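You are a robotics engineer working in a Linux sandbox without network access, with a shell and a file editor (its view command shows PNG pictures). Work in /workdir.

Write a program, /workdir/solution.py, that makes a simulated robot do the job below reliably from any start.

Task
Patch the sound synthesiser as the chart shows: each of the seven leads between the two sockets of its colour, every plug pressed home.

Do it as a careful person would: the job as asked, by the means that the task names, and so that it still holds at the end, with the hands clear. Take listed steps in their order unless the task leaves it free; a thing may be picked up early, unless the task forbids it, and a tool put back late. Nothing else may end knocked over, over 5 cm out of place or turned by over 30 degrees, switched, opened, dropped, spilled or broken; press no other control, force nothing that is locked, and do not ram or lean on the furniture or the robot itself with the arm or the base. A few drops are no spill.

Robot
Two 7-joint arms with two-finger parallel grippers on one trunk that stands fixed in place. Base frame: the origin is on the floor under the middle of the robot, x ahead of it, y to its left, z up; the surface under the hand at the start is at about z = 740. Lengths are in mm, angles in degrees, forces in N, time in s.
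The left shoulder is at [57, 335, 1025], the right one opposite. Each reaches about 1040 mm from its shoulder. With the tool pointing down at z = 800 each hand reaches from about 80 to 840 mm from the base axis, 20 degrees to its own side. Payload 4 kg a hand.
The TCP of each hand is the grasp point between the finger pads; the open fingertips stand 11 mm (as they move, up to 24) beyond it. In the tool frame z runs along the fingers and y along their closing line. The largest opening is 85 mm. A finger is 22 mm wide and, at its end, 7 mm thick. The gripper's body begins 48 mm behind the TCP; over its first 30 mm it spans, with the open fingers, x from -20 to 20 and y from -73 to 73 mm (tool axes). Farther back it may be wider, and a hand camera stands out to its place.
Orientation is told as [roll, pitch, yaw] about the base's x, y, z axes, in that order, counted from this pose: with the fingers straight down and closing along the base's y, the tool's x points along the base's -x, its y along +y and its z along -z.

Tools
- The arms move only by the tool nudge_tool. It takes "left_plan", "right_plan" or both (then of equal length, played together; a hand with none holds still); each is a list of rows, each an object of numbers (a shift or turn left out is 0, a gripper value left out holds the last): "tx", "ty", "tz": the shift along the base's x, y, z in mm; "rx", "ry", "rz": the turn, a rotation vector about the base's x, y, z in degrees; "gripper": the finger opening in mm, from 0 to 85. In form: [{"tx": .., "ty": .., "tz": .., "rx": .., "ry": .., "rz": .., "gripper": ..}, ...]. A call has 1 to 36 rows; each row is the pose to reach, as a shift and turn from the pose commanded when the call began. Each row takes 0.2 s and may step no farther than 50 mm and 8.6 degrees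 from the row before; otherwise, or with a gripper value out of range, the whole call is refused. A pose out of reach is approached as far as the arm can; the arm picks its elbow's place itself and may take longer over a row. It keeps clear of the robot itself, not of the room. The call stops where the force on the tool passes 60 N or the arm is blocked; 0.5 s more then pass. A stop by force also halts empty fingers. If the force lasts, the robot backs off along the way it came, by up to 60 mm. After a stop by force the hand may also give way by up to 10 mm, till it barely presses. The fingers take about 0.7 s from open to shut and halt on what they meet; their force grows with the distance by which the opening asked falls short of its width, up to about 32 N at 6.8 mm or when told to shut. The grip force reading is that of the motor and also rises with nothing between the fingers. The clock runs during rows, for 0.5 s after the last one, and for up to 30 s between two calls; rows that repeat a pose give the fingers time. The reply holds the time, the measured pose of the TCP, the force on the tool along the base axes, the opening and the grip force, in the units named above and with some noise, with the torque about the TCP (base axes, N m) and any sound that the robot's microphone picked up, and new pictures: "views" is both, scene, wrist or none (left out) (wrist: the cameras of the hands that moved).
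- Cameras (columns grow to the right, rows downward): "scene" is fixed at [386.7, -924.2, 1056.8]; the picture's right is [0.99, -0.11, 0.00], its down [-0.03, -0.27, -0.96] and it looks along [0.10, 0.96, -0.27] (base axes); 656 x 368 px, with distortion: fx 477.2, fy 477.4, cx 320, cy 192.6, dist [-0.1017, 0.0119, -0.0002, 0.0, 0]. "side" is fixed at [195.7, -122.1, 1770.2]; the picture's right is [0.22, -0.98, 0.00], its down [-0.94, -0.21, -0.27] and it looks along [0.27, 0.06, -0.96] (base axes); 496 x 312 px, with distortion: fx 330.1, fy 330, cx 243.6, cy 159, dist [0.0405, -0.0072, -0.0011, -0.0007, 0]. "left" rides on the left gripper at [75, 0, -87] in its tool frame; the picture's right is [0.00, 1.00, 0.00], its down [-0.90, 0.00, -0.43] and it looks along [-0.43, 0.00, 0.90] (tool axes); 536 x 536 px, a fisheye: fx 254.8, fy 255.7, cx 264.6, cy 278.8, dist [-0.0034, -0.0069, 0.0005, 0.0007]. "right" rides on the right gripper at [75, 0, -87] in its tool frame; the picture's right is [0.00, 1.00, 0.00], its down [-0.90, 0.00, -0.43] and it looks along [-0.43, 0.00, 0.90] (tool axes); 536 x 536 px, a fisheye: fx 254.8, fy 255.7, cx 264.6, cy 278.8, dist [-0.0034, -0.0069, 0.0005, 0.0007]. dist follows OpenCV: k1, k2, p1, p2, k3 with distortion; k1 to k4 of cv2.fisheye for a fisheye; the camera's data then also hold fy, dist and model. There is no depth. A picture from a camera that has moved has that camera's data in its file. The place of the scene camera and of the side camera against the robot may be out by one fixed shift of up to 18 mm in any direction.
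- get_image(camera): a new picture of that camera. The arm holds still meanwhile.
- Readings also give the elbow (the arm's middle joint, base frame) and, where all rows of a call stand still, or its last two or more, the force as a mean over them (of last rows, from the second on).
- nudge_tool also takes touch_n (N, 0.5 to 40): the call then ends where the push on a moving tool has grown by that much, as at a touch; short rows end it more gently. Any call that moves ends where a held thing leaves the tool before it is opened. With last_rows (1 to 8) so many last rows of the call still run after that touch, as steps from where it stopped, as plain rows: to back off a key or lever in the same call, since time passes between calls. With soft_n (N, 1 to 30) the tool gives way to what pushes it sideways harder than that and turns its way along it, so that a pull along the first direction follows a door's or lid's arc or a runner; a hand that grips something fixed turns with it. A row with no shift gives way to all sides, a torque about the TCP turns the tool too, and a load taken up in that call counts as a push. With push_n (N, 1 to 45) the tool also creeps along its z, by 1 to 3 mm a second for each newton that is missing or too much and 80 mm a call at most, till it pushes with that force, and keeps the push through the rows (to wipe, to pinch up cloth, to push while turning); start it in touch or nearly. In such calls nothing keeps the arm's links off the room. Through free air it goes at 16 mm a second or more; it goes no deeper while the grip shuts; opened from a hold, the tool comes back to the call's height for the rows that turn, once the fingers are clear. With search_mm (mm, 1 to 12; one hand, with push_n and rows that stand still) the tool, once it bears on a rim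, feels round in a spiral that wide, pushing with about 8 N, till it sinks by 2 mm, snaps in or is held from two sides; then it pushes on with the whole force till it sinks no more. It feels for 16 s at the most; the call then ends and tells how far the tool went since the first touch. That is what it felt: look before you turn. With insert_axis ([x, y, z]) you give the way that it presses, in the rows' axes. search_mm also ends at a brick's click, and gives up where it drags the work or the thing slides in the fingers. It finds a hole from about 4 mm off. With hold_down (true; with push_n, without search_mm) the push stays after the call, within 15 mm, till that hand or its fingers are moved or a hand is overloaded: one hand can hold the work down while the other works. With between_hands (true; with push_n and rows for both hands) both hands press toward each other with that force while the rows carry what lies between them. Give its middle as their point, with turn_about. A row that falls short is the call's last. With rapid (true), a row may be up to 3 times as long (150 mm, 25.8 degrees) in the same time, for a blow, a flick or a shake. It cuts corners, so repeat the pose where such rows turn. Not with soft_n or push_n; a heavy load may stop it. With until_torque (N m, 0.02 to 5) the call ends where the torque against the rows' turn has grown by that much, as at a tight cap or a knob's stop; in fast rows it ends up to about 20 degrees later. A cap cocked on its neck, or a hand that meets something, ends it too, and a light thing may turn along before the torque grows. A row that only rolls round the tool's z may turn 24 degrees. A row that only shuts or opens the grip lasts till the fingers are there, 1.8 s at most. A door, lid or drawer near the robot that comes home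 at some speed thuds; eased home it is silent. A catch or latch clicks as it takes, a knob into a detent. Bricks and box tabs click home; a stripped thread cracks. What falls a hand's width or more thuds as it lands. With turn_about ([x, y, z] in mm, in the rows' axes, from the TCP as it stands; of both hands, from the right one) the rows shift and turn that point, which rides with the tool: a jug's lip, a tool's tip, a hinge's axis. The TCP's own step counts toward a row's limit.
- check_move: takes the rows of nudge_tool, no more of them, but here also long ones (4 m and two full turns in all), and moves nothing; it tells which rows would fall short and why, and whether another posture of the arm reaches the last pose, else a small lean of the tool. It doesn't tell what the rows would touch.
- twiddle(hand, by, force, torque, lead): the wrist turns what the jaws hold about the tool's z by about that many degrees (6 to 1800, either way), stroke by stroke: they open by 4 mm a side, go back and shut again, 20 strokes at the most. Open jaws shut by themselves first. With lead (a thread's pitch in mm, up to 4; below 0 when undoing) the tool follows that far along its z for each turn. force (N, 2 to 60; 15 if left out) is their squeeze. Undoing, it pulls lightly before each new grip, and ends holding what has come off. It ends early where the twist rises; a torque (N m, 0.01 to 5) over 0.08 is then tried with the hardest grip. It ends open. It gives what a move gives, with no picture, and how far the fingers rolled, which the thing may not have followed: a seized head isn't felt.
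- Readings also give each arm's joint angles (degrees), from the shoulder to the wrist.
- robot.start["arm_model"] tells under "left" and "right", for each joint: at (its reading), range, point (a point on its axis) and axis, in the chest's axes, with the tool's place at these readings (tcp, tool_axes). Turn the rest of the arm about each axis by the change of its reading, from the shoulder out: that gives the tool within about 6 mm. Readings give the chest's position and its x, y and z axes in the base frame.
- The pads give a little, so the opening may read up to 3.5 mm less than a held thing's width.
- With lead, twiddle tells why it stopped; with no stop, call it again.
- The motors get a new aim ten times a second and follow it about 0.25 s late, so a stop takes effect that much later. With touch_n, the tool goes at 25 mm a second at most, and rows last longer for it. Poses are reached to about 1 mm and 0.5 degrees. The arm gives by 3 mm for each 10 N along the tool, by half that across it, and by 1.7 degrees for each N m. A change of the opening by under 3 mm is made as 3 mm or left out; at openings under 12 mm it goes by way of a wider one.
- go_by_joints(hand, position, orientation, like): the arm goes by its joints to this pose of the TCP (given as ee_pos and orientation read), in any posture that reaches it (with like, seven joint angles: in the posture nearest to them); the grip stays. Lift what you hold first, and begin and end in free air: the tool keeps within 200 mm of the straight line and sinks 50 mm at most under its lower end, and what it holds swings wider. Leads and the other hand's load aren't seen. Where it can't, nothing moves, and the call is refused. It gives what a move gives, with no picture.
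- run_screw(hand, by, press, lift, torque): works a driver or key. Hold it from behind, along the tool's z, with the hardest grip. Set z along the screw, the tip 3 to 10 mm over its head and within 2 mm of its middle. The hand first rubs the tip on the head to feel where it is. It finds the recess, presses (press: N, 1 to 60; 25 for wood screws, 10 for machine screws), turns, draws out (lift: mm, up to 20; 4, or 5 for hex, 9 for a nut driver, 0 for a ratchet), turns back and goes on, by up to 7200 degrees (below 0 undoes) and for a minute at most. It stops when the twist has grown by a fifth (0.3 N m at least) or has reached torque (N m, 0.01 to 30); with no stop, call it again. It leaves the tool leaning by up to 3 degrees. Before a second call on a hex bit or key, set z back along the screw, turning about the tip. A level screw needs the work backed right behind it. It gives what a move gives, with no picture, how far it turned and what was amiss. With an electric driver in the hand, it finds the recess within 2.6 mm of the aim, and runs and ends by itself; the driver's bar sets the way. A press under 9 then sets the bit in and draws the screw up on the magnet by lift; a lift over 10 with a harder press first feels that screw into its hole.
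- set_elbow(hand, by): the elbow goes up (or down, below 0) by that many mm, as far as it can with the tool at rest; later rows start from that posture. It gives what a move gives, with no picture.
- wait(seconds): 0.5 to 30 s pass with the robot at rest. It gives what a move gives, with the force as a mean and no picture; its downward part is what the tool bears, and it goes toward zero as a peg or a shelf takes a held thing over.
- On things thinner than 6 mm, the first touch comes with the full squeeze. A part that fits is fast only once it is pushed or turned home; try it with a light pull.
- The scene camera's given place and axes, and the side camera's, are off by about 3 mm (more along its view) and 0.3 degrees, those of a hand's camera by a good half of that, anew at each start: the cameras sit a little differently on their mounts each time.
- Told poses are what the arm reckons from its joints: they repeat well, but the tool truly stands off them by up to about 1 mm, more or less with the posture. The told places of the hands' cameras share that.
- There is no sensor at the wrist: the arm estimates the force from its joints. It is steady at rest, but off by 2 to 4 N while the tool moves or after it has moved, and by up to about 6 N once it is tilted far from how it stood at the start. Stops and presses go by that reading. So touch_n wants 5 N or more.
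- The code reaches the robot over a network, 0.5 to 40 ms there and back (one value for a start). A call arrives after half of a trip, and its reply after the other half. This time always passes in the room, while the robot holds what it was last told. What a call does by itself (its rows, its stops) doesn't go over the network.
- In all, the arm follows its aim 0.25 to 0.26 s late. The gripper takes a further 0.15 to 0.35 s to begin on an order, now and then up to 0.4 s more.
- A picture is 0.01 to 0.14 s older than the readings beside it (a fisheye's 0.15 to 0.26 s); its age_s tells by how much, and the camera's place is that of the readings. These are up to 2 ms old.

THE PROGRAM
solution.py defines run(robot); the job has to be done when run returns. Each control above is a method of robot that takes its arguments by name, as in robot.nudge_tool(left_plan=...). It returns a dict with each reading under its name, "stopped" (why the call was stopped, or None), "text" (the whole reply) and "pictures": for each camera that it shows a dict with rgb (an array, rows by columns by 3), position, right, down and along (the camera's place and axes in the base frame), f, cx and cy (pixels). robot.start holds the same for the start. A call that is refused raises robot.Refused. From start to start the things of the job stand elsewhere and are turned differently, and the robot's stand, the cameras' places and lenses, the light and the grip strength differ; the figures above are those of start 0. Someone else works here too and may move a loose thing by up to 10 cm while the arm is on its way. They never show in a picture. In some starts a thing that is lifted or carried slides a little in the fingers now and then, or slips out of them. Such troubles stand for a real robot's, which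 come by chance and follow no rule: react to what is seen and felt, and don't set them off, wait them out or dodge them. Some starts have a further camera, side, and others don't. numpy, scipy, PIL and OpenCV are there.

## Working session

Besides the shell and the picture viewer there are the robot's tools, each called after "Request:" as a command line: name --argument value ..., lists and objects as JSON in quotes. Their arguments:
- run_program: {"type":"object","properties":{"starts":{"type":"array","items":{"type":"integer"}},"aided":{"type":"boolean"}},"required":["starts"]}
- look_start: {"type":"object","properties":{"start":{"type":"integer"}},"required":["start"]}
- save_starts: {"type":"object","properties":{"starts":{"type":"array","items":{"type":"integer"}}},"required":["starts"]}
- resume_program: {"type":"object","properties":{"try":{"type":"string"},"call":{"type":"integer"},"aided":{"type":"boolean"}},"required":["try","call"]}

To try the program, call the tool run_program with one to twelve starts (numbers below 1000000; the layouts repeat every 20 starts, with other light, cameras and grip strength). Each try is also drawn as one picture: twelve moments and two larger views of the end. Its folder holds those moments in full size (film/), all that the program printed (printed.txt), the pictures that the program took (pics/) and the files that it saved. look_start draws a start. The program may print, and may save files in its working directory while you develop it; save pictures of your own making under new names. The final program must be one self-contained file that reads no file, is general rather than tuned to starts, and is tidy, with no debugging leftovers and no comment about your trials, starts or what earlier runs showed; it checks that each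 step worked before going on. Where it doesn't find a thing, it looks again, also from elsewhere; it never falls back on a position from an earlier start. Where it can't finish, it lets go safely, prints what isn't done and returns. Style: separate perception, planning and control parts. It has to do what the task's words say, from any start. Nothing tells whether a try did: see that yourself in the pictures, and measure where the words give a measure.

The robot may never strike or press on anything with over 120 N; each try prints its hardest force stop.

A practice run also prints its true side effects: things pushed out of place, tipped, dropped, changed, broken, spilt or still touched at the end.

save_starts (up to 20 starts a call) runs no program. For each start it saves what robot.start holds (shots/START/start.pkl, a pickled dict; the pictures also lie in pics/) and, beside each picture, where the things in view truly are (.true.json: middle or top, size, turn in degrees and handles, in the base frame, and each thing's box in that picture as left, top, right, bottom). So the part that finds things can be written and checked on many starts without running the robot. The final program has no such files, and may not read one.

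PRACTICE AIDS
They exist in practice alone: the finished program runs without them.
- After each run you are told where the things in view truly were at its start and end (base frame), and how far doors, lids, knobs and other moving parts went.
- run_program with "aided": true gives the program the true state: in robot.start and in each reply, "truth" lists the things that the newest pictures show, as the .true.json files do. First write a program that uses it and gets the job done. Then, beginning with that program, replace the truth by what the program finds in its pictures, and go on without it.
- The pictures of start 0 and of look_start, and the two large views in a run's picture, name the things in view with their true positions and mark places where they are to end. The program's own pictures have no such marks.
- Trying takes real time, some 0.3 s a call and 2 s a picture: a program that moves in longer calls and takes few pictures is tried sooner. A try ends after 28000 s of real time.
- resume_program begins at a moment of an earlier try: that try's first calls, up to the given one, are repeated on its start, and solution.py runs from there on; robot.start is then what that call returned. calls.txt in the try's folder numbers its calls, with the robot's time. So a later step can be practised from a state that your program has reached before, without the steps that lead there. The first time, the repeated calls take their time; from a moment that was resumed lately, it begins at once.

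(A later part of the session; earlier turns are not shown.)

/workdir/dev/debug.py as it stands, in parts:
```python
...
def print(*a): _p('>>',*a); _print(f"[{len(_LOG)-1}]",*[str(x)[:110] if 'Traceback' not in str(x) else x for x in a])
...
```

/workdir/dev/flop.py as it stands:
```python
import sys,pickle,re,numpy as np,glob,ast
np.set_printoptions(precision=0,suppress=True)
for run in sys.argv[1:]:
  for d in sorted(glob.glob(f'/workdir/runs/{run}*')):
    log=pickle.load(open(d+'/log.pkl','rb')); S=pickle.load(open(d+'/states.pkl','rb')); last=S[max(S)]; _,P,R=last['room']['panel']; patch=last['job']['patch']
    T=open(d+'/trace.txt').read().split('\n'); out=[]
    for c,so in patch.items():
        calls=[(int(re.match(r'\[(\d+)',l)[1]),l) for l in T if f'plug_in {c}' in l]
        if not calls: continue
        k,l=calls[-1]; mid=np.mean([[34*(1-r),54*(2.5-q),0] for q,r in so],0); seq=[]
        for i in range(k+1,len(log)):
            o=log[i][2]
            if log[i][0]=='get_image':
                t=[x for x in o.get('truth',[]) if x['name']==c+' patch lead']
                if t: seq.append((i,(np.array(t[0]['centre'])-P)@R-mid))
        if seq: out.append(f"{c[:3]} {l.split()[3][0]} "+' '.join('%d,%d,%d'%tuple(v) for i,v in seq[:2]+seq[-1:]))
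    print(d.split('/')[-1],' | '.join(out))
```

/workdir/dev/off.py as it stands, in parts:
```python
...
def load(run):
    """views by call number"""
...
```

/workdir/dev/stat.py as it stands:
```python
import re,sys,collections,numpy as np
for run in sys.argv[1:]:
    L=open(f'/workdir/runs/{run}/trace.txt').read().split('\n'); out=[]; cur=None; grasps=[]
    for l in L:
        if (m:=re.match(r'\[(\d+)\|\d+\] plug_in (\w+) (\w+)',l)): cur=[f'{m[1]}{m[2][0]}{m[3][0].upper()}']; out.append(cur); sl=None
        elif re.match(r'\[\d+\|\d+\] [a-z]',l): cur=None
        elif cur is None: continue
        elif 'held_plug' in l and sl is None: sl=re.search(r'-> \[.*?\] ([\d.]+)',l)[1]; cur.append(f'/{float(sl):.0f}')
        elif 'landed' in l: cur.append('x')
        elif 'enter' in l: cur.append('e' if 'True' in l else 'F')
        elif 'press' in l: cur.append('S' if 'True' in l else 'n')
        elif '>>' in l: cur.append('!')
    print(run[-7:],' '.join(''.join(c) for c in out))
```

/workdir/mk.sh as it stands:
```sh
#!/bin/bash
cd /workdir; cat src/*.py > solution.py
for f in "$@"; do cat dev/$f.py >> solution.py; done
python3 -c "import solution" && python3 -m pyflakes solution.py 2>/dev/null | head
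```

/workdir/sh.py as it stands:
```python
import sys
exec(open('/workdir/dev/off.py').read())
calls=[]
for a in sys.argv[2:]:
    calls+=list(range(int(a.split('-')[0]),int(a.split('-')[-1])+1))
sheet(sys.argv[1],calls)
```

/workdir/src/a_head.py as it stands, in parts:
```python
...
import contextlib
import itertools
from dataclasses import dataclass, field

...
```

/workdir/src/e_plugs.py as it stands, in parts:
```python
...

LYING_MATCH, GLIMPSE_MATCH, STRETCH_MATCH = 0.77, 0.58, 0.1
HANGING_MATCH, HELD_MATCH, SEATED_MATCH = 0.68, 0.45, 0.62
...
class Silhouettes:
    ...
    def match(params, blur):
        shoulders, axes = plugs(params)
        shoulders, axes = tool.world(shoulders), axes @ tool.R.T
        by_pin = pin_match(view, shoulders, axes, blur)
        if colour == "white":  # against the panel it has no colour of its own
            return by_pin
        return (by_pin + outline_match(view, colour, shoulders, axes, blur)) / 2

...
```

```bash
cd /workdir; sed -i 's/0.77, 0.58, 0.1$/0.77, 0.58, 0.35/' src/e_plugs.py; grep -n "STRETCH_MATCH =" src/e_plugs.py; ./mk.sh debug
```

```text
7:LYING_MATCH, GLIMPSE_MATCH, STRETCH_MATCH = 0.77, 0.58, 0.35
```

Request:
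run_program --starts '[35,36,37,38]' --aided true

```text
start 35: the program ran to its end; ended at 699 s after 502 calls; force stops 0; side effects: none; picture: runs/023_start35/film.png
truly, at the start (base frame, mm): red patch lead middle [572.0, 338.0, 744.0]; red plug middle [601.0, 237.0, 746.0], turned 30.0 degrees; red plug middle [642.0, 259.0, 746.0], turned 33.0 degrees; yellow patch lead middle [493.0, -375.0, 742.0]; yellow plug middle [518.0, -274.0, 746.0], turned 156.0 degrees; yellow plug middle [553.0, -291.0, 746.0], turned 154.0 degrees; green patch lead middle [473.0, 359.0, 742.0]; green plug middle [417.0, 272.0, 746.0], turned -21.0 degrees; green plug middle [456.0, 257.0, 746.0], turned -21.0 degrees; blue patch lead middle [665.0, -328.0, 742.0]; blue plug middle [665.0, -224.0, 746.0], turned -12.0 degrees; blue plug middle [706.0, -232.0, 746.0], turned -12.0 degrees; orange patch lead middle [433.0, -117.0, 742.0]; orange plug middle [391.0, -21.0, 746.0], turned -168.0 degrees; orange plug middle [432.0, -12.0, 746.0], turned -168.0 degrees; purple patch lead middle [577.0, 355.0, 743.0]
truly, at the end (base frame, mm): red patch lead middle [638.0, 138.0, 833.0]; red plug middle [581.0, 100.0, 795.0], turned 138.0 degrees; red plug middle [579.0, 154.0, 795.0], turned -117.0 degrees; yellow patch lead middle [612.0, 105.0, 830.0]; yellow plug middle [582.0, 46.0, 795.0], turned 114.0 degrees; yellow plug middle [547.0, 99.0, 795.0], turned -104.0 degrees; green patch lead middle [516.0, -7.0, 824.0]; green plug middle [551.0, -63.0, 795.0], turned 127.0 degrees; green plug middle [513.0, 98.0, 795.0], turned -101.0 degrees; blue patch lead middle [597.0, 77.0, 838.0]; blue plug middle [549.0, -9.0, 795.0], turned 116.0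 degrees; blue plug middle [545.0, 153.0, 795.0], turned -107.0 degrees; orange patch lead middle [613.0, 45.0, 822.0]; orange plug middle [583.0, -8.0, 795.0], turned 115.0 degrees; orange plug middle [548.0, 45.0, 795.0], turned -100.0 degrees; purple patch lead middle [596.0, -2.0, 841.0]
[53] red lead: the plug moved as it was taken
[268] purple lead: the plug isn't where it was
[278] purple lead: the fingers came down on something
[281] purple lead: no part of the lead lies within reach
[284] purple lead: no part of the lead lies within reach
[291] purple lead: the plug isn't where it was
[502] All seven leads are patched.

start 36: the program ran to its end; ended at 630 s after 461 calls; force stops 0; side effects: none; picture: runs/023_start36/film.png
truly, at the start (base frame, mm): red patch lead middle [627.0, 319.0, 742.0]; red plug middle [558.0, 241.0, 746.0], turned 150.0 degrees; red plug middle [594.0, 220.0, 746.0], turned -30.0 degrees; yellow patch lead middle [433.0, -382.0, 742.0]; yellow plug middle [435.0, -277.0, 746.0], turned 168.0 degrees; yellow plug middle [476.0, -288.0, 746.0], turned -14.0 degrees; green patch lead middle [368.0, 227.0, 742.0]; green plug middle [361.0, 123.0, 746.0], turned 8.0 degrees; green plug middle [402.0, 129.0, 746.0], turned 7.0 degrees; blue patch lead middle [574.0, -438.0, 742.0]; blue plug middle [552.0, -336.0, 746.0], turned 0.0 degrees; blue plug middle [594.0, -336.0, 746.0], turned 1.0 degrees; orange patch lead middle [390.0, -177.0, 742.0]; orange plug middle [349.0, -86.0, 746.0], turned -163.0 degrees; orange plug middle [389.0, -74.0, 746.0], turned 17.0 degrees; purple patch lead middle [435.0, 296.0, 742.0]
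truly, at the end (base frame, mm): red patch lead middle [532.0, 12.0, 825.0]; red plug middle [556.0, 28.0, 795.0], turned 121.0 degrees; red plug middle [556.0, 82.0, 795.0], turned -100.0 degrees; yellow patch lead middle [537.0, 51.0, 827.0]; yellow plug middle [556.0, -26.0, 795.0], turned 118.0 degrees; yellow plug middle [522.0, 28.0, 795.0], turned -104.0 degrees; green patch lead middle [554.0, -47.0, 837.0]; green plug middle [488.0, 28.0, 795.0], turned -107.0 degrees; green plug middle [523.0, -134.0, 795.0], turned 102.0 degrees; blue patch lead middle [568.0, 3.0, 821.0]; blue plug middle [522.0, -80.0, 795.0], turned 110.0 degrees; blue plug middle [522.0, 82.0, 795.0], turned -105.0 degrees; orange patch lead middle [587.0, -32.0, 815.0]; orange plug middle [556.0, -80.0, 795.0], turned 120.0 degrees; orange plug middle [522.0, -26.0, 795.0], turned -120.0 degrees; purple patch lead middle [549.0, -58.0, 849.0]
[461] All seven leads are patched.

start 37: the program ran to its end; ended at 731 s after 529 calls; force stops 0; side effects: none; picture: runs/023_start37/film.png
truly, at the start (base frame, mm): red patch lead middle [720.0, 413.0, 742.0]; red plug middle [670.0, 321.0, 746.0], turned 163.0 degrees; red plug middle [710.0, 309.0, 746.0], turned -17.0 degrees; yellow patch lead middle [392.0, -180.0, 743.0]; yellow plug middle [407.0, -76.0, 746.0], turned -18.0 degrees; yellow plug middle [446.0, -92.0, 746.0], turned 161.0 degrees; green patch lead middle [501.0, 384.0, 743.0]; green plug middle [427.0, 311.0, 746.0], turned -32.0 degrees; green plug middle [461.0, 287.0, 746.0], turned -35.0 degrees; blue patch lead middle [588.0, -283.0, 742.0]; blue plug middle [610.0, -182.0, 746.0], turned -24.0 degrees; blue plug middle [649.0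, -199.0, 746.0], turned -24.0 degrees; orange patch lead middle [381.0, 30.0, 742.0]; orange plug middle [420.0, 127.0, 746.0], turned 146.0 degrees; orange plug middle [455.0, 104.0, 746.0], turned -37.0 degrees; purple patch lead middle [512.0, 390.0, 745.0]
truly, at the end (base frame, mm): red patch lead middle [692.0, 169.0, 806.0]; red plug middle [641.0, 200.0, 795.0], turned -111.0 degrees; red plug middle [646.0, 146.0, 795.0], turned 103.0 degrees; yellow patch lead middle [588.0, 86.0, 819.0]; yellow plug middle [612.0, 143.0, 795.0], turned -131.0 degrees; yellow plug middle [651.0, 92.0, 795.0], turned 94.0 degrees; green patch lead middle [649.0, 70.0, 825.0]; green plug middle [578.0, 140.0, 795.0], turned -113.0 degrees; green plug middle [628.0, -18.0, 795.0], turned 106.0 degrees; blue patch lead middle [661.0, 123.0, 820.0]; blue plug middle [622.0, 35.0, 795.0], turned 112.0 degrees; blue plug middle [607.0, 197.0, 795.0], turned -107.0 degrees; orange patch lead middle [597.0, 30.0, 815.0]; orange plug middle [617.0, 89.0, 795.0], turned -116.0 degrees; orange plug middle [656.0, 39.0, 795.0], turned 97.0 degrees; purple patch lead middle [663.0, 39.0, 816.0]
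[471] white lead: the plug moved as it was taken
[484] white lead: the plug moved as it was taken
[529] All seven leads are patched.

start 38: the program ran to its end; ended at 584 s after 431 calls; force stops 0; side effects: none; picture: runs/023_start38/film.png
truly, at the start (base frame, mm): red patch lead middle [822.0, 192.0, 742.0]; red plug middle [743.0, 124.0, 746.0], turned 143.0 degrees; red plug middle [776.0, 98.0, 746.0], turned -37.0 degrees; yellow patch lead middle [507.0, -466.0, 742.0]; yellow plug middle [495.0, -363.0, 746.0], turned 175.0 degrees; yellow plug middle [537.0, -366.0, 746.0], turned 175.0 degrees; green patch lead middle [410.0, 229.0, 742.0]; green plug middle [382.0, 128.0, 746.0], turned -4.0 degrees; green plug middle [424.0, 125.0, 746.0], turned -4.0 degrees; blue patch lead middle [691.0, -451.0, 742.0]; blue plug middle [628.0, -368.0, 746.0], turned 25.0 degrees; blue plug middle [666.0, -350.0, 746.0], turned 26.0 degrees; orange patch lead middle [400.0, -94.0, 742.0]; orange plug middle [379.0, 9.0, 746.0], turned 180.0 degrees; orange plug middle [421.0, 8.0, 746.0], turned 180.0 degrees; purple patch lead middle [620.0, 232.0, 742.0]
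truly, at the end (base frame, mm): red patch lead middle [564.0, 112.0, 806.0]; red plug middle [516.0, 140.0, 795.0], turned -112.0 degrees; red plug middle [516.0, 86.0, 795.0], turned 117.0 degrees; yellow patch lead middle [547.0, 81.0, 817.0]; yellow plug middle [515.0, 32.0, 795.0], turned 118.0 degrees; yellow plug middle [482.0, 87.0, 795.0], turned -96.0 degrees; green patch lead middle [481.0, 71.0, 811.0]; green plug middle [580.0, 108.0, 796.0], turned -120.0 degrees; green plug middle [384.0, 147.0, 757.0], turned -103.0 degrees; blue patch lead middle [477.0, 56.0, 885.0]; blue plug middle [482.0, 141.0, 795.0], turned -129.0 degrees; blue plug middle [480.0, -21.0, 795.0], turned 123.0 degrees; orange patch lead middle [350.0, 156.0, 744.0]; orange plug middle [393.0, 125.0, 746.0], turned 90.0 degrees; orange plug middle [447.0, 151.0, 791.0], turned -76.0 degrees; purple patch lead middle [568.0, -35.0, 854.0]
[316] purple lead: the panel isn't to be seen
[318] purple lead: the panel isn't to be seen
[320] purple lead: the panel isn't to be seen
[322] purple lead: the panel isn't to be seen
[324] purple lead: the panel isn't to be seen
[326] purple lead: the panel isn't to be seen
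[328] purple lead: the panel isn't to be seen
[330] purple lead: the panel isn't to be seen
[332] purple lead: the panel isn't to be seen
[334] purple lead: the panel isn't to be seen
[336] purple lead: the panel isn't to be seen
[338] purple lead: the panel isn't to be seen
[396] green lead: the plug has shifted in the fingers
[430] green lead: no plug was found hanging from the lead
[430] dev abort
```

```bash
cd /workdir; python3 dev/flop.py 023; python3 dev/flop2.py 023 | cut -c1-100; python3 dev/stat.py $(ls runs | grep ^023) | sed 's|/[0-9][0-9]|/|g'; sed -n '/^\[16[0-9]/,/^\[32[0-9]/p' runs/023_start38/trace.txt | grep -v "swing\|hanging_plug 1\|air_gr\|cord_near 0" | cut -c1-150
```

```text
023_start35 red l 25,1,113 21,13,103 59,10,47 | yel l 43,34,70 47,32,58 49,31,44 | ora l 46,31,68 49,26,39 49,25,36 | blu r 49,2,64 50,3,56 51,4,52 | pur l 48,32,64 49,33,58 48,33,55 | gre l -5,-2,107 -5,1,98 -14,-23,38
023_start36 red l 13,-2,118 7,12,107 -23,-41,39 | yel l 3,48,52 2,49,47 0,51,41 | ora l 44,29,45 48,21,32 48,21,29 | blu r 45,0,44 46,1,35 46,2,35 | pur l 12,10,116 7,20,104 27,50,63 | gre l 48,6,57 49,6,51 49,6,51
023_start37 red l 52,-4,39 50,-8,25 48,-9,21 | yel l -29,-39,87 -37,-37,51 -45,-27,34 | ora l -21,-39,95 -25,-39,89 -42,-30,30 | blu r 47,1,45 47,0,46 47,2,35 | pur l 41,25,44 40,25,30 41,26,31 | gre l 46,4,48 47,4,40 47,4,40
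023_start38 red l 162,0,38 161,-5,26 66,123,22 | yel l 154,31,56 160,25,47 69,148,46 | ora l 92,-31,106 93,-17,104 -113,206,300 | blu r 109,5,109 107,1,101 11,121,101 | pur l 29,-34,98 115,3,72 103,138,70 | gre r 98,5,149 61,7,153 -85,155,264
blue holder l second r BACK 45,0,44 first 31,-16,97  [ 22. -34.  65.] 023_start36 yaw 1 x 522
blue holder l second r BACK 47,1,45 first 24,-19,98  [ 22. -34.  65.] 023_start37 yaw 6 x 619
blue holder l second r BACK 49,2,64 first 28,-17,98  [ 20. -34.  66.] 023_start35 yaw 1 x 547
blue holder l second r up   109,5,109 first 103,3,149  [ 15. -35.  69.] 023_start38 yaw 0 x 465
green holder r second l BACK 46,4,48 first 59,11,100  [-22. -34. -65.] 023_start37 yaw 6 x 619
green holder r second l BACK 48,6,57 first 48,12,95  [-22. -34. -65.] 023_start36 yaw 1 x 522
green holder r second l up   -5,-2,107 first 1,0,145  [-16. -35. -69.] 023_start35 yaw 1 x 547
orange holder l second l BACK 44,29,45 first 48,77,89  [ 24. -34.  64.] 023_start36 yaw 1 x 522
orange holder l second l BACK 46,31,68 first 50,75,98  [ 21. -34.  66.] 023_start35 yaw 1 x 547
orange holder l second l up   -21,-39,95 first -1,52,141  [ 18. -35.  67.] 023_start37 yaw 6 x 619
orange holder l second l up   92,-31,106 first 94,50,145  [ 16. -35.  69.] 023_start38 yaw 0 x 465
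purple holder r second l BACK 41,25,44 first 77,65,100  [-24. -34. -64.] 023_start37 yaw 6 x 619
purple holder r second l BACK 48,32,64 first 71,64,128  [ -7. -36. -56.] 023_start35 yaw 1 x 547
purple holder r second l up   12,10,116 first 16,54,146  [-15. -35. -69.] 023_start36 yaw 1 x 522
purple holder r second l up   29,-33,99 first 113,55,148  [-14. -35. -64.] 023_start38 yaw 0 x 465
red holder r second l BACK 162,0,38 first 142,71,97  [-21. -34. -66.] 023_start38 yaw 0 x 465
red holder r second l BACK 52,-4,39 first 42,65,100  [-23. -34. -65.] 023_start37 yaw 6 x 619
red holder r second l up   13,-2,118 first -20,54,145  [-14. -35. -70.] 023_start36 yaw 1 x 522
red holder r second l up   25,1,113 first -8,53,150  [-15. -35. -63.] 023_start35 yaw 1 x 547
yellow holder l second l BACK 154,31,56 first 154,76,98  [ 21. -34.  66.] 023_start38 yaw 0 x 465
yellow holder l second l BACK 43,34,70 first 42,80,94  [ 24. -34.  64.] 023_start35 yaw 1 x 547
yellow holder l second l up   -29,-39,87 first -3,53,143  [ 15. -36.  63.] 023_start37 yaw 6 x 619
yellow holder l second l up   3,48,52 first 18,81,81  [ 23. -34.  65.] 023_start36 yaw 1 x 522
start35 64rR/eS 74rL/eS 127yR/eS 137yL/eS 181oR/eS 193oL/eS 241bL/eS 253bR/eS 334pR/eS 344pL/ennn 403gR/eS 413gL/eS 467wR/eS 478wL/e
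start36 50rR/eS 61rL/eS 113yR/xenS 129yL/eS 183oR/eS 193oL/eS 244bL/eS 254bR/eS 309pR/eS 319pL/eS 366gR/eS 378gL/eS 432wR/eS 443wL/eS
start37 52rR/eS 63rL/eS 115yR/eS 125yL/eS 172oR/xxennn 204oL/xxeS 267bL/eS 279bR/e 345pR/eS 355pL/eS 407gR/eS 419gL/eS 499wR/eS 511wL/eS
start38 49rR/eS 59rL/eS 106yR/eS 116yL/ennS 176oR/eS 187oL/eS 237bL/eS 248bR/eS 304pR/eS 314pL! 316pL! 318pL! 320pL! 322pL! 324pL! 326pL! 328pL! 330pL! 332pL! 334pL! 336pL! 381gR/!
[173|243]    hanging_plug 2 0.92 off [-10.6 -12.8   0.1] tilt 13 err [ 0.1 -0.7  0.2] tilt 14/158
[175|248]    close_on right w 10.8 f 29.5 [ 8.9 -0.  31.7] 36 at [466.8  41.1 875.1]
[176|248]    held_plug 0.82 [ 8.9 -0.  31.7] 35.9 -> [ 9.1  0.2 32.1] 35.4 err [ 0.3 -0.5 -0. ] tilt 14/158
[176|248] plug_in orange right (3, 0)
[179|255]    held_plug 0.72 [ 8.9 -0.  31.7] 35.9 -> [ 9.  -0.5 31.8] 35.9 err [-0.5 -1.1  1. ] tilt 1/101
[179|255]    aim [2.  0.9 1.7]
[182|259]    enter True fwd/left/z [ 0.1  0.2 -7.4] F [-0.9, -0.3, 6.5] err [-0.3 -1.   0.9] tilt 1/101
[183|262]   ! snap 
[184|262]    press 21.0 [ -0.9   0.1 -13.7] True
[187|265]    standing_plug orange (3, 0) h 1.0
[187|265] plug_in orange left (2, 1)
[189|268]    held_plug 0.76 [ 9.2  0.  32.1] 35.0 -> [ 9.2  0.  31.9] 35.7 err [ 0.6  0.8 -1.2] tilt 3/-116
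[189|268]    aim [1.9 2.7 1.2]
[191|271]    enter True fwd/left/z [ 1.  -0.5 -8.4] F [1.5, -2.1, 3.7] err [ 0.8  0.9 -1.5] tilt 2/-116
[192|274]   ! snap 
[193|274]    press 21.0 [  0.1  -0.4 -15.2] True
[196|277]    standing_plug orange (2, 1) h 0.5
[196|277] pick_up blue
[203|286]    close_on right w 11.2 f 29.5 [13.7 -0.  19. ] 90 at [ 666.5 -354.4  745.5]
[204|290] hand_over blue right
[220|308]    hanging_plug 2 0.95 off [7.  6.  3.7] tilt 4 err [ 0.5 -0.2 -0.3] tilt 2/-151
[222|311]    close_on left w 11.2 f 29.9 [ 9.7  0.  32.7] 35 at [ 484.4 -280.   878.7]
[223|311]    held_plug 0.88 [ 9.7  0.  32.7] 35.2 -> [ 9.6  0.  32.3] 35.7 err [0.9 0.1 0.1] tilt 3/-151
[223|311] hand_over blue left
[234|328]    hanging_plug 2 0.91 off [-14.2  -9.5   3.2] tilt 12 err [ 0.6 -0.3  0.3] tilt 13/174
[236|333]    close_on right w 11.2 f 29.9 [ 9.7  0.  31.8] 35 at [463.2  44.5 878.2]
[237|333]    held_plug 0.83 [ 9.7  0.  31.8] 35.2 -> [11.1  0.2 33.5] 36.0 err [ 0.1 -1.3  0.1] tilt 13/174
[237|333] plug_in blue left (0, 1)
[240|340]    held_plug 0.80 [ 9.7  0.  32.7] 35.2 -> [ 9.8 -0.1 32.6] 35.7 err [ 0.1  0.6 -0.2] tilt 3/-131
[240|340]    aim [2.2 2.4 0.4]
[243|344]    enter True fwd/left/z [ 0.9 -0.2 -7.5] F [1.1, -0.5, 6.4] err [ 0.8  0.6 -0.3] tilt 2/-131
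[244|347]   ! snap 
[245|348]    press 21.0 [  0.1  -0.1 -14.5] True
[248|350]    standing_plug blue (0, 1) h 0.0
[248|350] plug_in blue right (3, 1)
[250|353]    held_plug 0.82 [ 9.7  0.  31.8] 35.2 -> [11.2  0.2 33.7] 35.7 err [-0.2  0.   0.6] tilt 2/117
[250|353]    aim [2.  1.1 1.4]
[252|357]    enter True fwd/left/z [ 0.1  0.6 -7. ] F [0.0, 0.3, 0.6] err [-0.2 -0.3  1.1] tilt 3/117
[253|360]   ! snap 
[254|360]    press 21.0 [ -1.5   0.2 -15.2] True
[257|363]    standing_plug blue (3, 1) h 1.0
[257|363] pick_up purple
[264|373]    close_on left w 11.2 f 30.0 [14.7  0.  18.9] 90 at [607.9 132.1 745.5]
[265|376] hand_over purple left
[281|394]    hanging_plug 2 0.94 off [17.9  0.5  1.5] tilt 7 
[283|398]    close_on right w 11.2 f 29.8 [ 8.8 -0.  32.1] 35 at [495.3  54.5 876.5]
[284|398]    held_plug 0.85 [ 8.8 -0.  32.1] 34.7 -> [ 8.9  0.2 32. ] 35.7 
[284|398] hand_over purple right
[286|400]    take_posture left [ -20   34 -100   69   41   99  166]
[301|419]    hanging_plug 2 1.02 off [-10.7  13.9   1.5] tilt 12 
[303|424]    close_on left w 11.2 f 29.8 [ 8.6 -0.  32.4] 35 at [ 466.7 -272.2  876.5]
[304|424]    held_plug 0.93 [ 8.6 -0.  32.4] 35.3 -> [ 8.6 -0.2 32.2] 35.8 
[304|424] plug_in purple right (4, 0)
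[307|431]    held_plug 0.79 [ 8.8 -0.  32.1] 34.7 -> [ 9.2 -0.1 32.2] 36.0 
[307|431]    aim [1.2 1.5 0.5]
[309|434]    enter True fwd/left/z [ 1.3  0.1 -7.8] F [0.4, 1.9, 5.8] 
[310|437]   ! snap 
[311|438]    press 21.0 [  0.5   0.1 -14.4] True
[314|440]    standing_plug purple (4, 0) h 0.5
[314|440] plug_in purple left (3, 2)
[316|443] >> purple lead: the panel isn't to be seen
[316|443] plug_in purple left (3, 2)
[318|445] >> purple lead: the panel isn't to be seen
[318|445] plug_in purple left (3, 2)
[320|446] >> purple lead: the panel isn't to be seen
```

View /workdir/runs/023_start38/film.png

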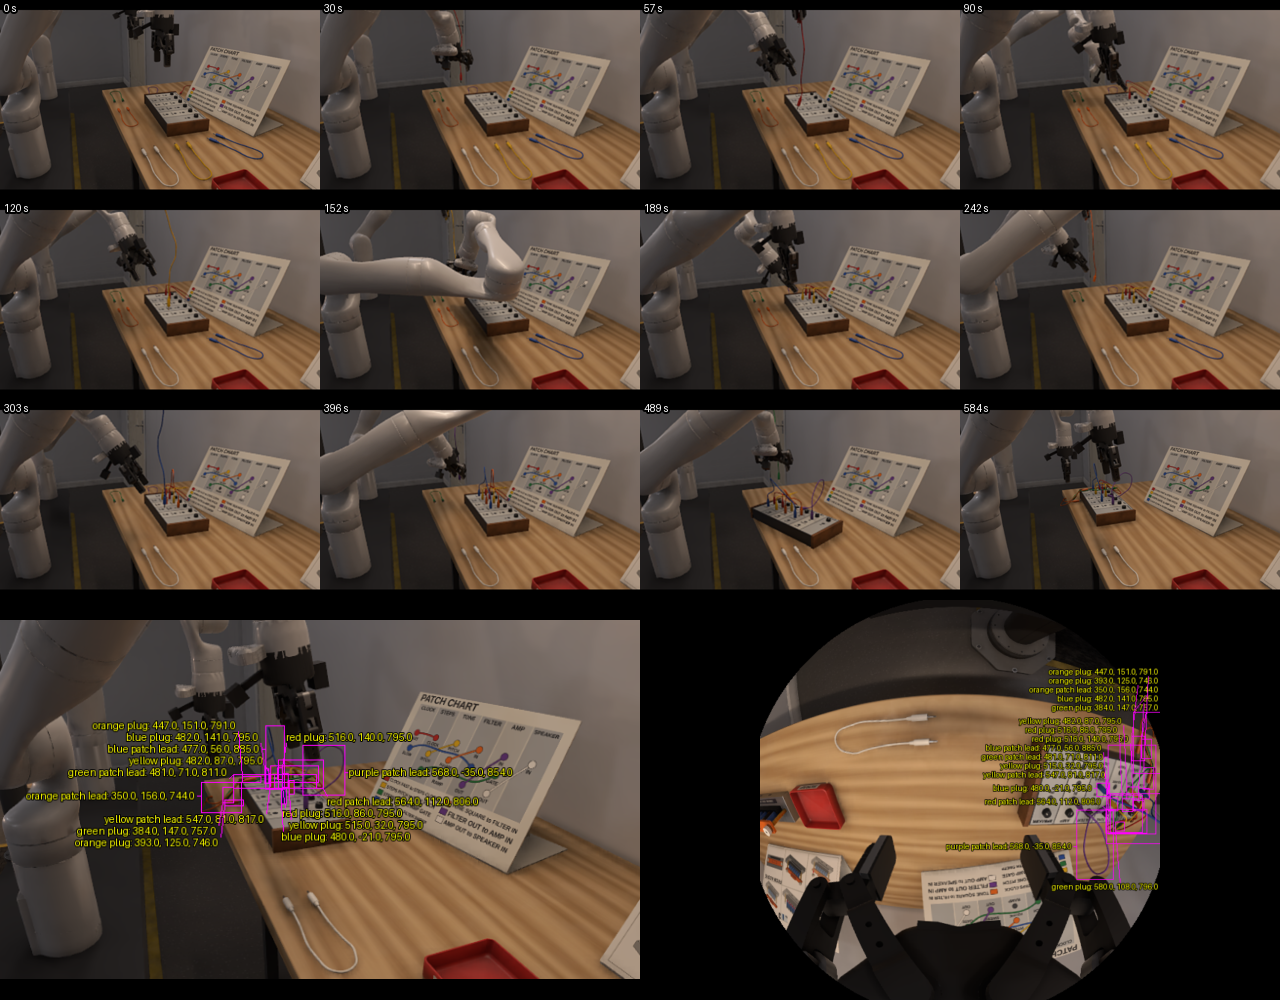

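```bash
cd /workdir; python3 sh.py 023_start38 196 240 257 307 314 316 338 341 342 343 344 345 346; sed -n '/^\[338/,/^\[35[0-9]/p' runs/023_start38/trace.txt | cut -c1-150 | head -20
```

```text
[338|460] >> purple lead: the panel isn't to be seen
[338|460] put_down purple
[340|464] pick_up green
[347|474]    close_on left w 11.2 f 29.9 [14.   0.  19.1] 90 at [423.7 129.3 745.5]
[348|477] hand_over green left
[352|485]    hanging_plug 1 1.01 off [22.3 25.7 -5.3] tilt 2 err [ 8.6 18.7 -9.3] tilt 5/145
```

View /workdir/v/a.png

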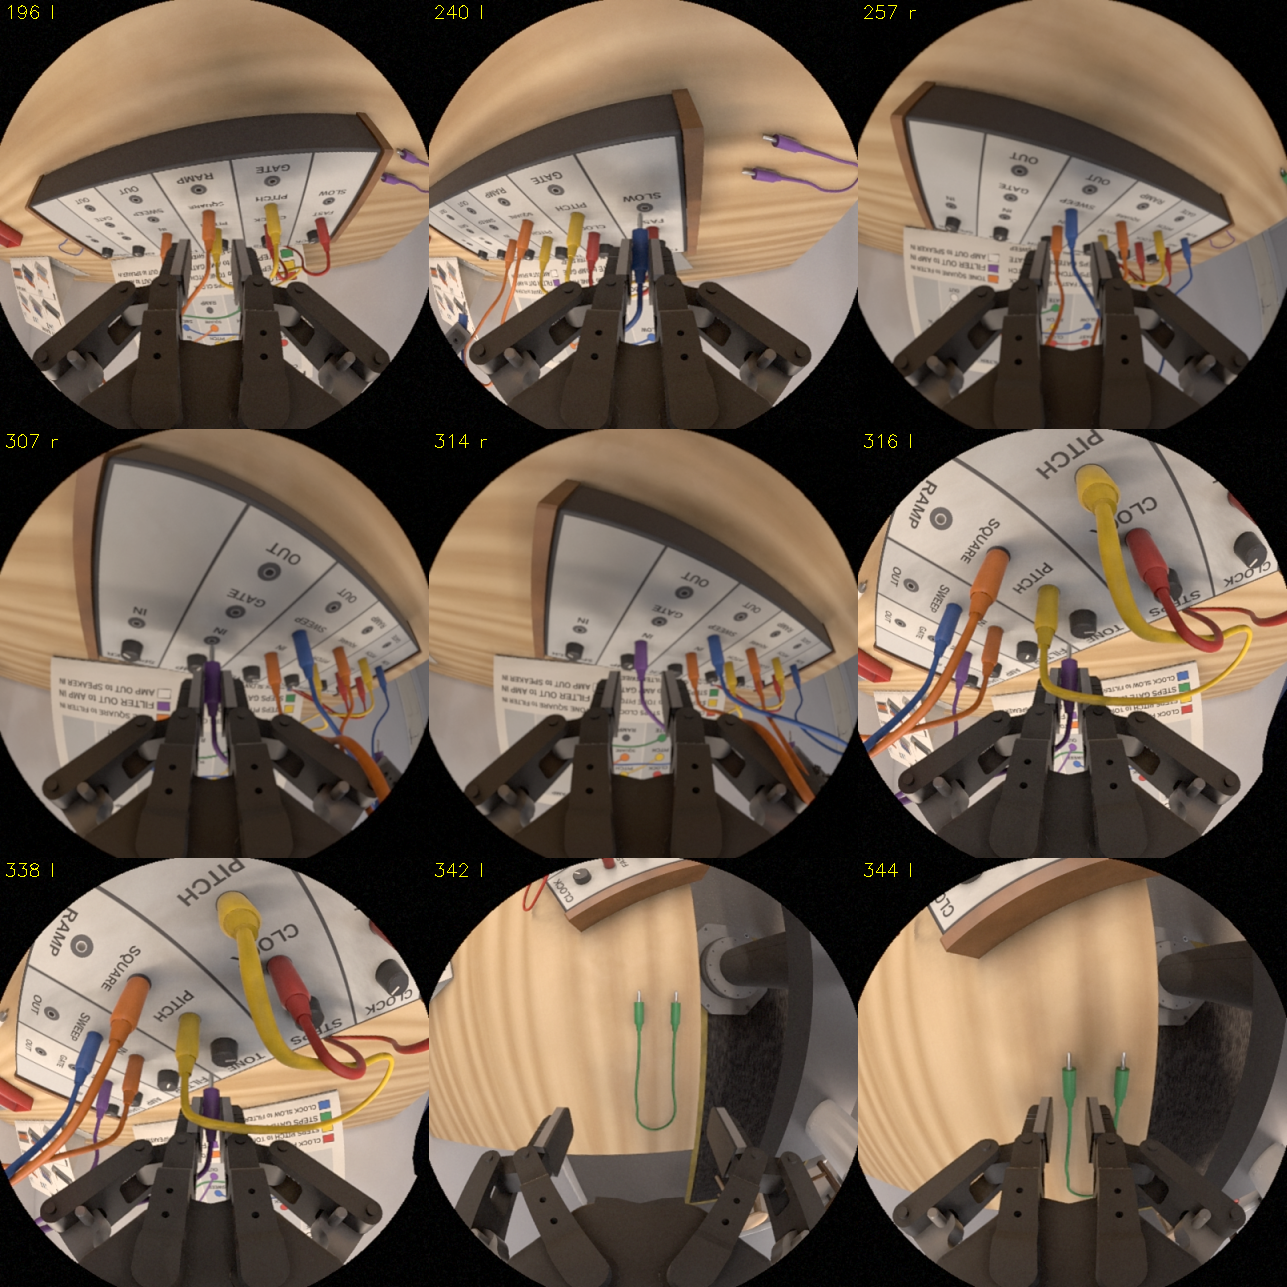

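```bash
cd /workdir; cat > dev/flop3.py <<'E'
import sys,pickle,re,numpy as np,glob,ast
rows=[]
for run in sys.argv[1:]:
  for d in sorted(glob.glob(f'/workdir/runs/{run}*')):
    log=pickle.load(open(d+'/log.pkl','rb'))
    T=open(d+'/trace.txt').read().split('\n')
    for c in 'red yellow orange blue green'.split():
        calls=[(int(re.match(r'\[(\d+)',l)[1]),l,j) for j,l in enumerate(T) if f'plug_in {c}' in l]
        if len(calls)<2: continue
        k,l,j=calls[0]; j0=[i for i,x in enumerate(T[:j]) if f'pick_up {c}' in x][-1]; seg=T[j0:j]
        if sum('>>' in x for x in seg): continue
        def mids(k):
            for i in range(k+1,len(log)):
                if log[i][0]=='get_image':
                    t=[x for x in log[i][2].get('truth',[]) if x['name']==c+' patch lead']
                    if t: return np.array(t[0]['centre'])
        a=mids(k)
        cl=[x for x in seg if 'close_on' in x]; hp=[x for x in seg if 'hanging_plug 2' in x]
        kk=int(re.match(r'\[(\d+)',cl[0])[1]); h=cl[0].split('close_on ')[1].split()[0]; o=log[kk][2]
        f=lambda x:re.search(r'off (\[.*?\])',x)[1]+' '+x.split('tilt')[-1]
        rows.append((h,'BACK' if a[2]<785+120 else 'up  ',re.search(r'\] (-?\d+) at',cl[0])[1],'yaw %.0f'%o[h+'_orientation'][2],f(hp[0]),f(hp[1]),c,d[-11:]))
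for r in sorted(rows): print(*r)
E
python3 dev/flop3.py 019 022 023 | cut -c1-130
```

```text
left BACK 90 yaw 100 [ -1.1 -13.8   1.5]  4/121 [-3.3 22.2 -8.7]  19/-172 red 019_start29
left BACK 90 yaw 106 [ 3.1 -3.2  3.8]  5/121 [-6.3 22.3 -5. ]  19/-167 green 019_start28
left BACK 90 yaw 113 [ 7.8 -6.8  0.5]  3/123 [-9.3 14.9 -7.8]  19/-174 red 019_start23
left BACK 90 yaw 41 [ 5.6 -8.2  1.9]  3/124 [-6.7 22.5 -5.7]  19/-172 green 023_start37
left BACK 90 yaw 52 [ 11.7 -10.2   1.1]  2/130 [-5.7 23.5 -7.8]  18/-179 red 023_start38
left BACK 90 yaw 63 [  0.9 -14.8   1.5]  4/124 [-6.2 22.9 -6.7]  18/-174 red 019_start26
left BACK 90 yaw 67 [ -0.3 -15.8   0.2]  5/120 [-4.3 18.4 -8. ]  33/-162 red 022_start31
left BACK 90 yaw 71 [  0.6 -15.9   1.3]  4/123 [-5.5 16.1 -9.7]  19/-176 red 019_start24
left BACK 90 yaw 73 [  6.8 -15.7   0.8]  3/123 [-5.7 21.6 -8. ]  18/-172 red 023_start37
left BACK 90 yaw 79 [ 5.9 -9.6  0.3]  3/122 [-6.2 21.2 -6.5]  18/-170 red 019_start21
left BACK 90 yaw 88 [ 3.3 -4.7  2.6]  5/124 [-8.  21.1 -4.4]  19/-172 green 019_start24
left BACK 90 yaw 89 [10.2 -5.  -0.9]  3/125 [-8.  20.4 -8.9]  19/-176 red 019_start22
left BACK 90 yaw 91 [10.2 -6.9 -0.2]  4/122 [ -8.1  18.7 -10.1]  19/-171 red 019_start30
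left BACK 90 yaw 95 [  0.6 -16.1   1.1]  5/123 [-5.3 16.6 -9.2]  18/-173 red 022_start34
left BACK 90 yaw 98 [ 5.5 -3.2  2.4]  5/119 [-4.4 19.3 -7.5]  18/-168 green 023_start36
left up   90 yaw 112 [11.7  7.6  2.1]  5/146 [-10.9  12.2   1.6]  13/-163 green 019_start29
left up   90 yaw 121 [15.9  1.2 -0.2]  7/154 [-14.5   9.4  -1.3]  13/-166 red 022_start35
left up   90 yaw 29 [10.6  6.5  2.2]  5/143 [-12.1  10.5  -0.6]  13/-159 green 022_start31
left up   90 yaw 53 [12.4  3.8  1.2]  6/141 [-12.6  17.2  -0.9]  13/-162 green 019_start30
left up   90 yaw 60 [10.2 -8.2 -0.1]  4/138 [-11.7  12.9  -2.8]  13/-161 red 023_start36
left up   90 yaw 68 [14.4  4.5  2.8]  5/144 [-11.4  14.1   0.6]  14/-164 green 023_start35
left up   90 yaw 74 [15.1  3.6  1.5]  5/144 [-12.1  11.7   0.2]  14/-160 green 019_start26
left up   90 yaw 76 [ 7.8 -7.5  1.2]  4/140 [-14.9  12.5  -2.9]  14/-161 red 019_start28
left up   90 yaw 80 [13.9  2.2  2.8]  4/146 [-11.6  11.4  -1.2]  13/-165 green 022_start34
left up   90 yaw 86 [13.2  4.4  1.7]  6/143 [-12.6  13.1   0.6]  14/-164 green 019_start23
left up   90 yaw 91 [13.9  3.1  1.9]  5/144 [-12.   11.1  -0.9]  14/-165 green 019_start22
left up   90 yaw 95 [ 9.1 -7.2  0.3]  3/140 [-14.5  12.1  -3.2]  14/-161 red 022_start33
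left up   91 yaw 115 [7.7 7.2 2.7]  6/151 [-11.7  10.9   0.7]  13/-169 green 022_start33
right BACK -90 yaw -92 [-6.6 -1.3  2.1]  2/36 [-14.1 -25.  -11.4]  28/39 blue 022_start31
right BACK 90 yaw -100 [8.5 5.8 3.5]  4/-123 [ -5.5 -22.7  -2.9]  18/173 blue 022_start34
right BACK 90 yaw -101 [10.7  6.   3.9]  4/-127 [ -5.8 -20.8  -5.1]  17/175 blue 023_start35
right BACK 90 yaw -101 [5.2 4.8 0.9]  4/-124 [ -3.8 -23.1  -5.6]  19/173 yellow 023_start36
right BACK 90 yaw -103 [ 5.5  8.4 -1.7]  7/-120 [ -7.  -17.8  -6.2]  19/146 yellow 019_start22
right BACK 90 yaw -103 [-1.  13.9  4.6]  5/-121 [ -4.3 -16.3  -5.8]  18/173 blue 022_start35
right BACK 90 yaw -104 [3.6 6.1 0. ]  2/-123 [ -4.2 -15.1  -9.5]  19/-180 yellow 019_start28
right BACK 90 yaw -111 [ 2.9 15.6  1.6]  2/-120 [ -4.6 -22.2  -5.9]  18/170 orange 019_start22
right BACK 90 yaw -113 [ 6.9  2.5 -0. ]  3/-124 [ -9.6 -22.2  -6.4]  19/172 yellow 022_start35
right BACK 90 yaw -114 [10.3  8.9  3.5]  4/-126 [ -9.2 -20.2  -5. ]  18/171 blue 023_start37
right BACK 90 yaw -114 [7.9 4.9 0.9]  3/-125 [ -6.6 -19.6  -6.2]  19/174 yellow 023_start35
right BACK 90 yaw -115 [ 3.  19.2  0.5]  2/-120 [ -0.6 -22.   -7.1]  18/174 orange 019_start26
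right BACK 90 yaw -116 [ 4.3  6.4 -3.2]  3/-120 [ -4.9 -16.8  -7.2]  17/173 yellow 019_start30
right BACK 90 yaw -121 [11.9  9.7  3.5]  3/-127 [ -2.9 -17.1  -3.6]  17/176 blue 019_start26
right BACK 90 yaw -126 [-0.4 16.9  1.5]  3/-122 [ -1.4 -14.   -8.7]  19/178 orange 019_start23
right BACK 90 yaw -60 [7.5 9.2 2.9]  3/-127 [ -4.  -22.   -3.3]  18/179 blue 019_start21
right BACK 90 yaw -62 [ 6.6 13.5  1.8]  10/-133 [ -5.5 -18.   -5.4]  15/176 orange 022_start33
right BACK 90 yaw -67 [ 6.3  2.7 -1.2]  4/-131 [ -2.3 -12.3  -8.7]  16/-179 yellow 022_start31
right BACK 90 yaw -68 [8.6 5.6 3.7]  4/-124 [ -7.7 -14.9  -5.9]  16/173 blue 022_start33
right BACK 90 yaw -70 [ 4.3 17.6  5.2]  4/-131 [ -4.3 -18.1  -5.1]  17/-178 blue 019_start22
right BACK 90 yaw -73 [ 4.8 12.   0.8]  4/-139 [ -4.1 -21.7  -7.8]  19/-178 orange 023_start36
right BACK 90 yaw -75 [ 0.3 17.4  1.3]  5/-119 [ -7.7 -19.9  -7.4]  19/172 orange 019_start21
right BACK 90 yaw -75 [14.5 -3.4  6.5]  3/-170 [-11.9 -19.7  -1. ]  24/-176 orange 019_start28
right BACK 90 yaw -78 [ 4.2 18.6  1.8]  4/-121 [ -4.2 -15.1  -7.4]  17/174 orange 023_start35
right BACK 90 yaw -78 [ 4.6 18.7  2.4]  2/-121 [ -4.7 -13.6  -6.8]  17/173 orange 022_start35
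right BACK 90 yaw -83 [8.7 6.4 2.7]  4/-123 [-10.4 -21.4  -3.7]  16/169 blue 019_start29
right BACK 90 yaw -84 [7.3 7.2 2.2]  4/-125 [ -5.  -19.   -4.4]  18/173 blue 019_start30
right BACK 90 yaw -89 [6.7 6.5 2.7]  4/-124 [-10.2 -16.9  -5. ]  19/170 blue 023_start36
right BACK 90 yaw -95 [5.2 5.4 0.2]  4/-125 [ -5.1 -22.1  -6.7]  18/173 yellow 023_start38
right BACK 90 yaw -95 [6.5 5.3 0.8]  3/-124 [ -5.7 -19.5  -6.1]  19/174 yellow 019_start24
right BACK 90 yaw -96 [ 2.7 16.3  1.4]  3/-121 [ -6.9 -16.3  -7.9]  18/175 orange 022_start31
right up   90 yaw -101 [11.8  7.3  1.5]  4/-138 [ -9.6 -14.4   2.6]  14/159 orange 019_start24
right up   90 yaw -101 [16.8 -1.3  5.2]  3/-141 [-10.7 -10.2  -0. ]  13/156 blue 019_start24
right up   90 yaw -102 [13.4 -1.7  1.3]  5/-141 [-15.3 -11.2  -2.4]  14/158 yellow 019_start21
right up   90 yaw -107 [15.6 -1.8  2.8]  5/-142 [-10.7 -12.4   1.6]  13/159 blue 019_start23
right up   90 yaw -108 [16.4 -2.1 -0.1]  3/-147 [-11.3 -11.   -0.4]  13/147 yellow 023_start37
right up   90 yaw -110 [1.4 8.6 4.1]  21/-111 [-1.8 -7.9  2.1]  21/-179 yellow 019_start26
right up   90 yaw -116 [7.8 7.7 1.4]  3/-145 [-11.2 -14.2  -1.1]  10/163 orange 019_start29
right up   90 yaw -121 [16.3 -4.6  4.8]  6/-141 [-18.1 -13.5   3.7]  14/156 blue 019_start28
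right up   90 yaw -124 [13.9 12.4  1.2]  3/-138 [-17.9 -16.2   1.4]  15/155 orange 023_start37
right up   90 yaw -65 [7.  6.  3.7]  2/-151 [-14.2  -9.5   3.2]  13/174 blue 023_start38
right up   90 yaw -67 [17.4 -2.9  1.3]  6/-143 [-14.4 -15.8  -0.1]  11/158 yellow 019_start29
right up   90 yaw -84 [16.5 -5.5  1.1]  6/-144 [-15.1 -10.7  -1.9]  10/155 yellow 022_start33
right up   90 yaw -84 [16.8 -5.2  0.7]  6/-141 [-12.1 -11.   -0.5]  13/156 yellow 022_start34
right up   90 yaw -86 [10.8  9.7 -5.9]  3/-142 [-12.4 -18.8  -2.4]  9/161 orange 019_start30
right up   90 yaw -90 [12.  10.5  0.1]  3/-136 [-10.6 -12.8   0.1]  14/158 orange 023_start38
right up   90 yaw -96 [14.7 -3.6  0.2]  4/-143 [-15.1 -10.1  -2.8]  14/158 yellow 019_start23
```

```bash
cd /workdir; python3 - <<'E'
s=open('dev/flop3.py').read()
s=s.replace("        f=lambda x","""        P=np.array(o[h+'_ee_pos']); ya=np.radians(o[h+'_orientation'][2]); tr=[x for i in range(kk-8,kk) for x in log[i][2].get('truth',[]) if x['name']==c+' patch lead'][-1]
        side=(np.array(tr['centre'])-P)@[-np.sin(ya),np.cos(ya),0]
        f=lambda x""").replace("'yaw %.0f'%o[h+'_orientation'][2],f(hp[0]),f(hp[1]),c,d[-11:]))","'%+.0f'%side))")
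s=s.replace("for r in sorted(rows): print(*r)","""import itertools
for k,g in itertools.groupby(sorted(rows),key=lambda r:r[:3]): print(*k,*[r[3] for r in g])""")
open('dev/flop4.py','w').write(s)
E
python3 dev/flop4.py 019 022 023
```

```text
left BACK 90 -16 -18 -20 -20 -20 -21 -21 -22 -22 -22 -22 -22 -23 -24 -33
left up   90 +18 +18 +19 +20 +20 +20 +22 +22 +22 +22 +23 +23
left up   91 +20
right BACK -90 +7
right BACK 90 +13 +17 +18 +18 +19 +19 +2 +20 +20 +20 +20 +21 +21 +21 +21 +21 +21 +22 +22 +22 +22 +22 +22 +23 +23 +23 +23 +24 +3 +9
right up   90 +18 -15 -19 -19 -20 -20 -21 -21 -21 -21 -21 -21 -21 -21 -22 -23
```

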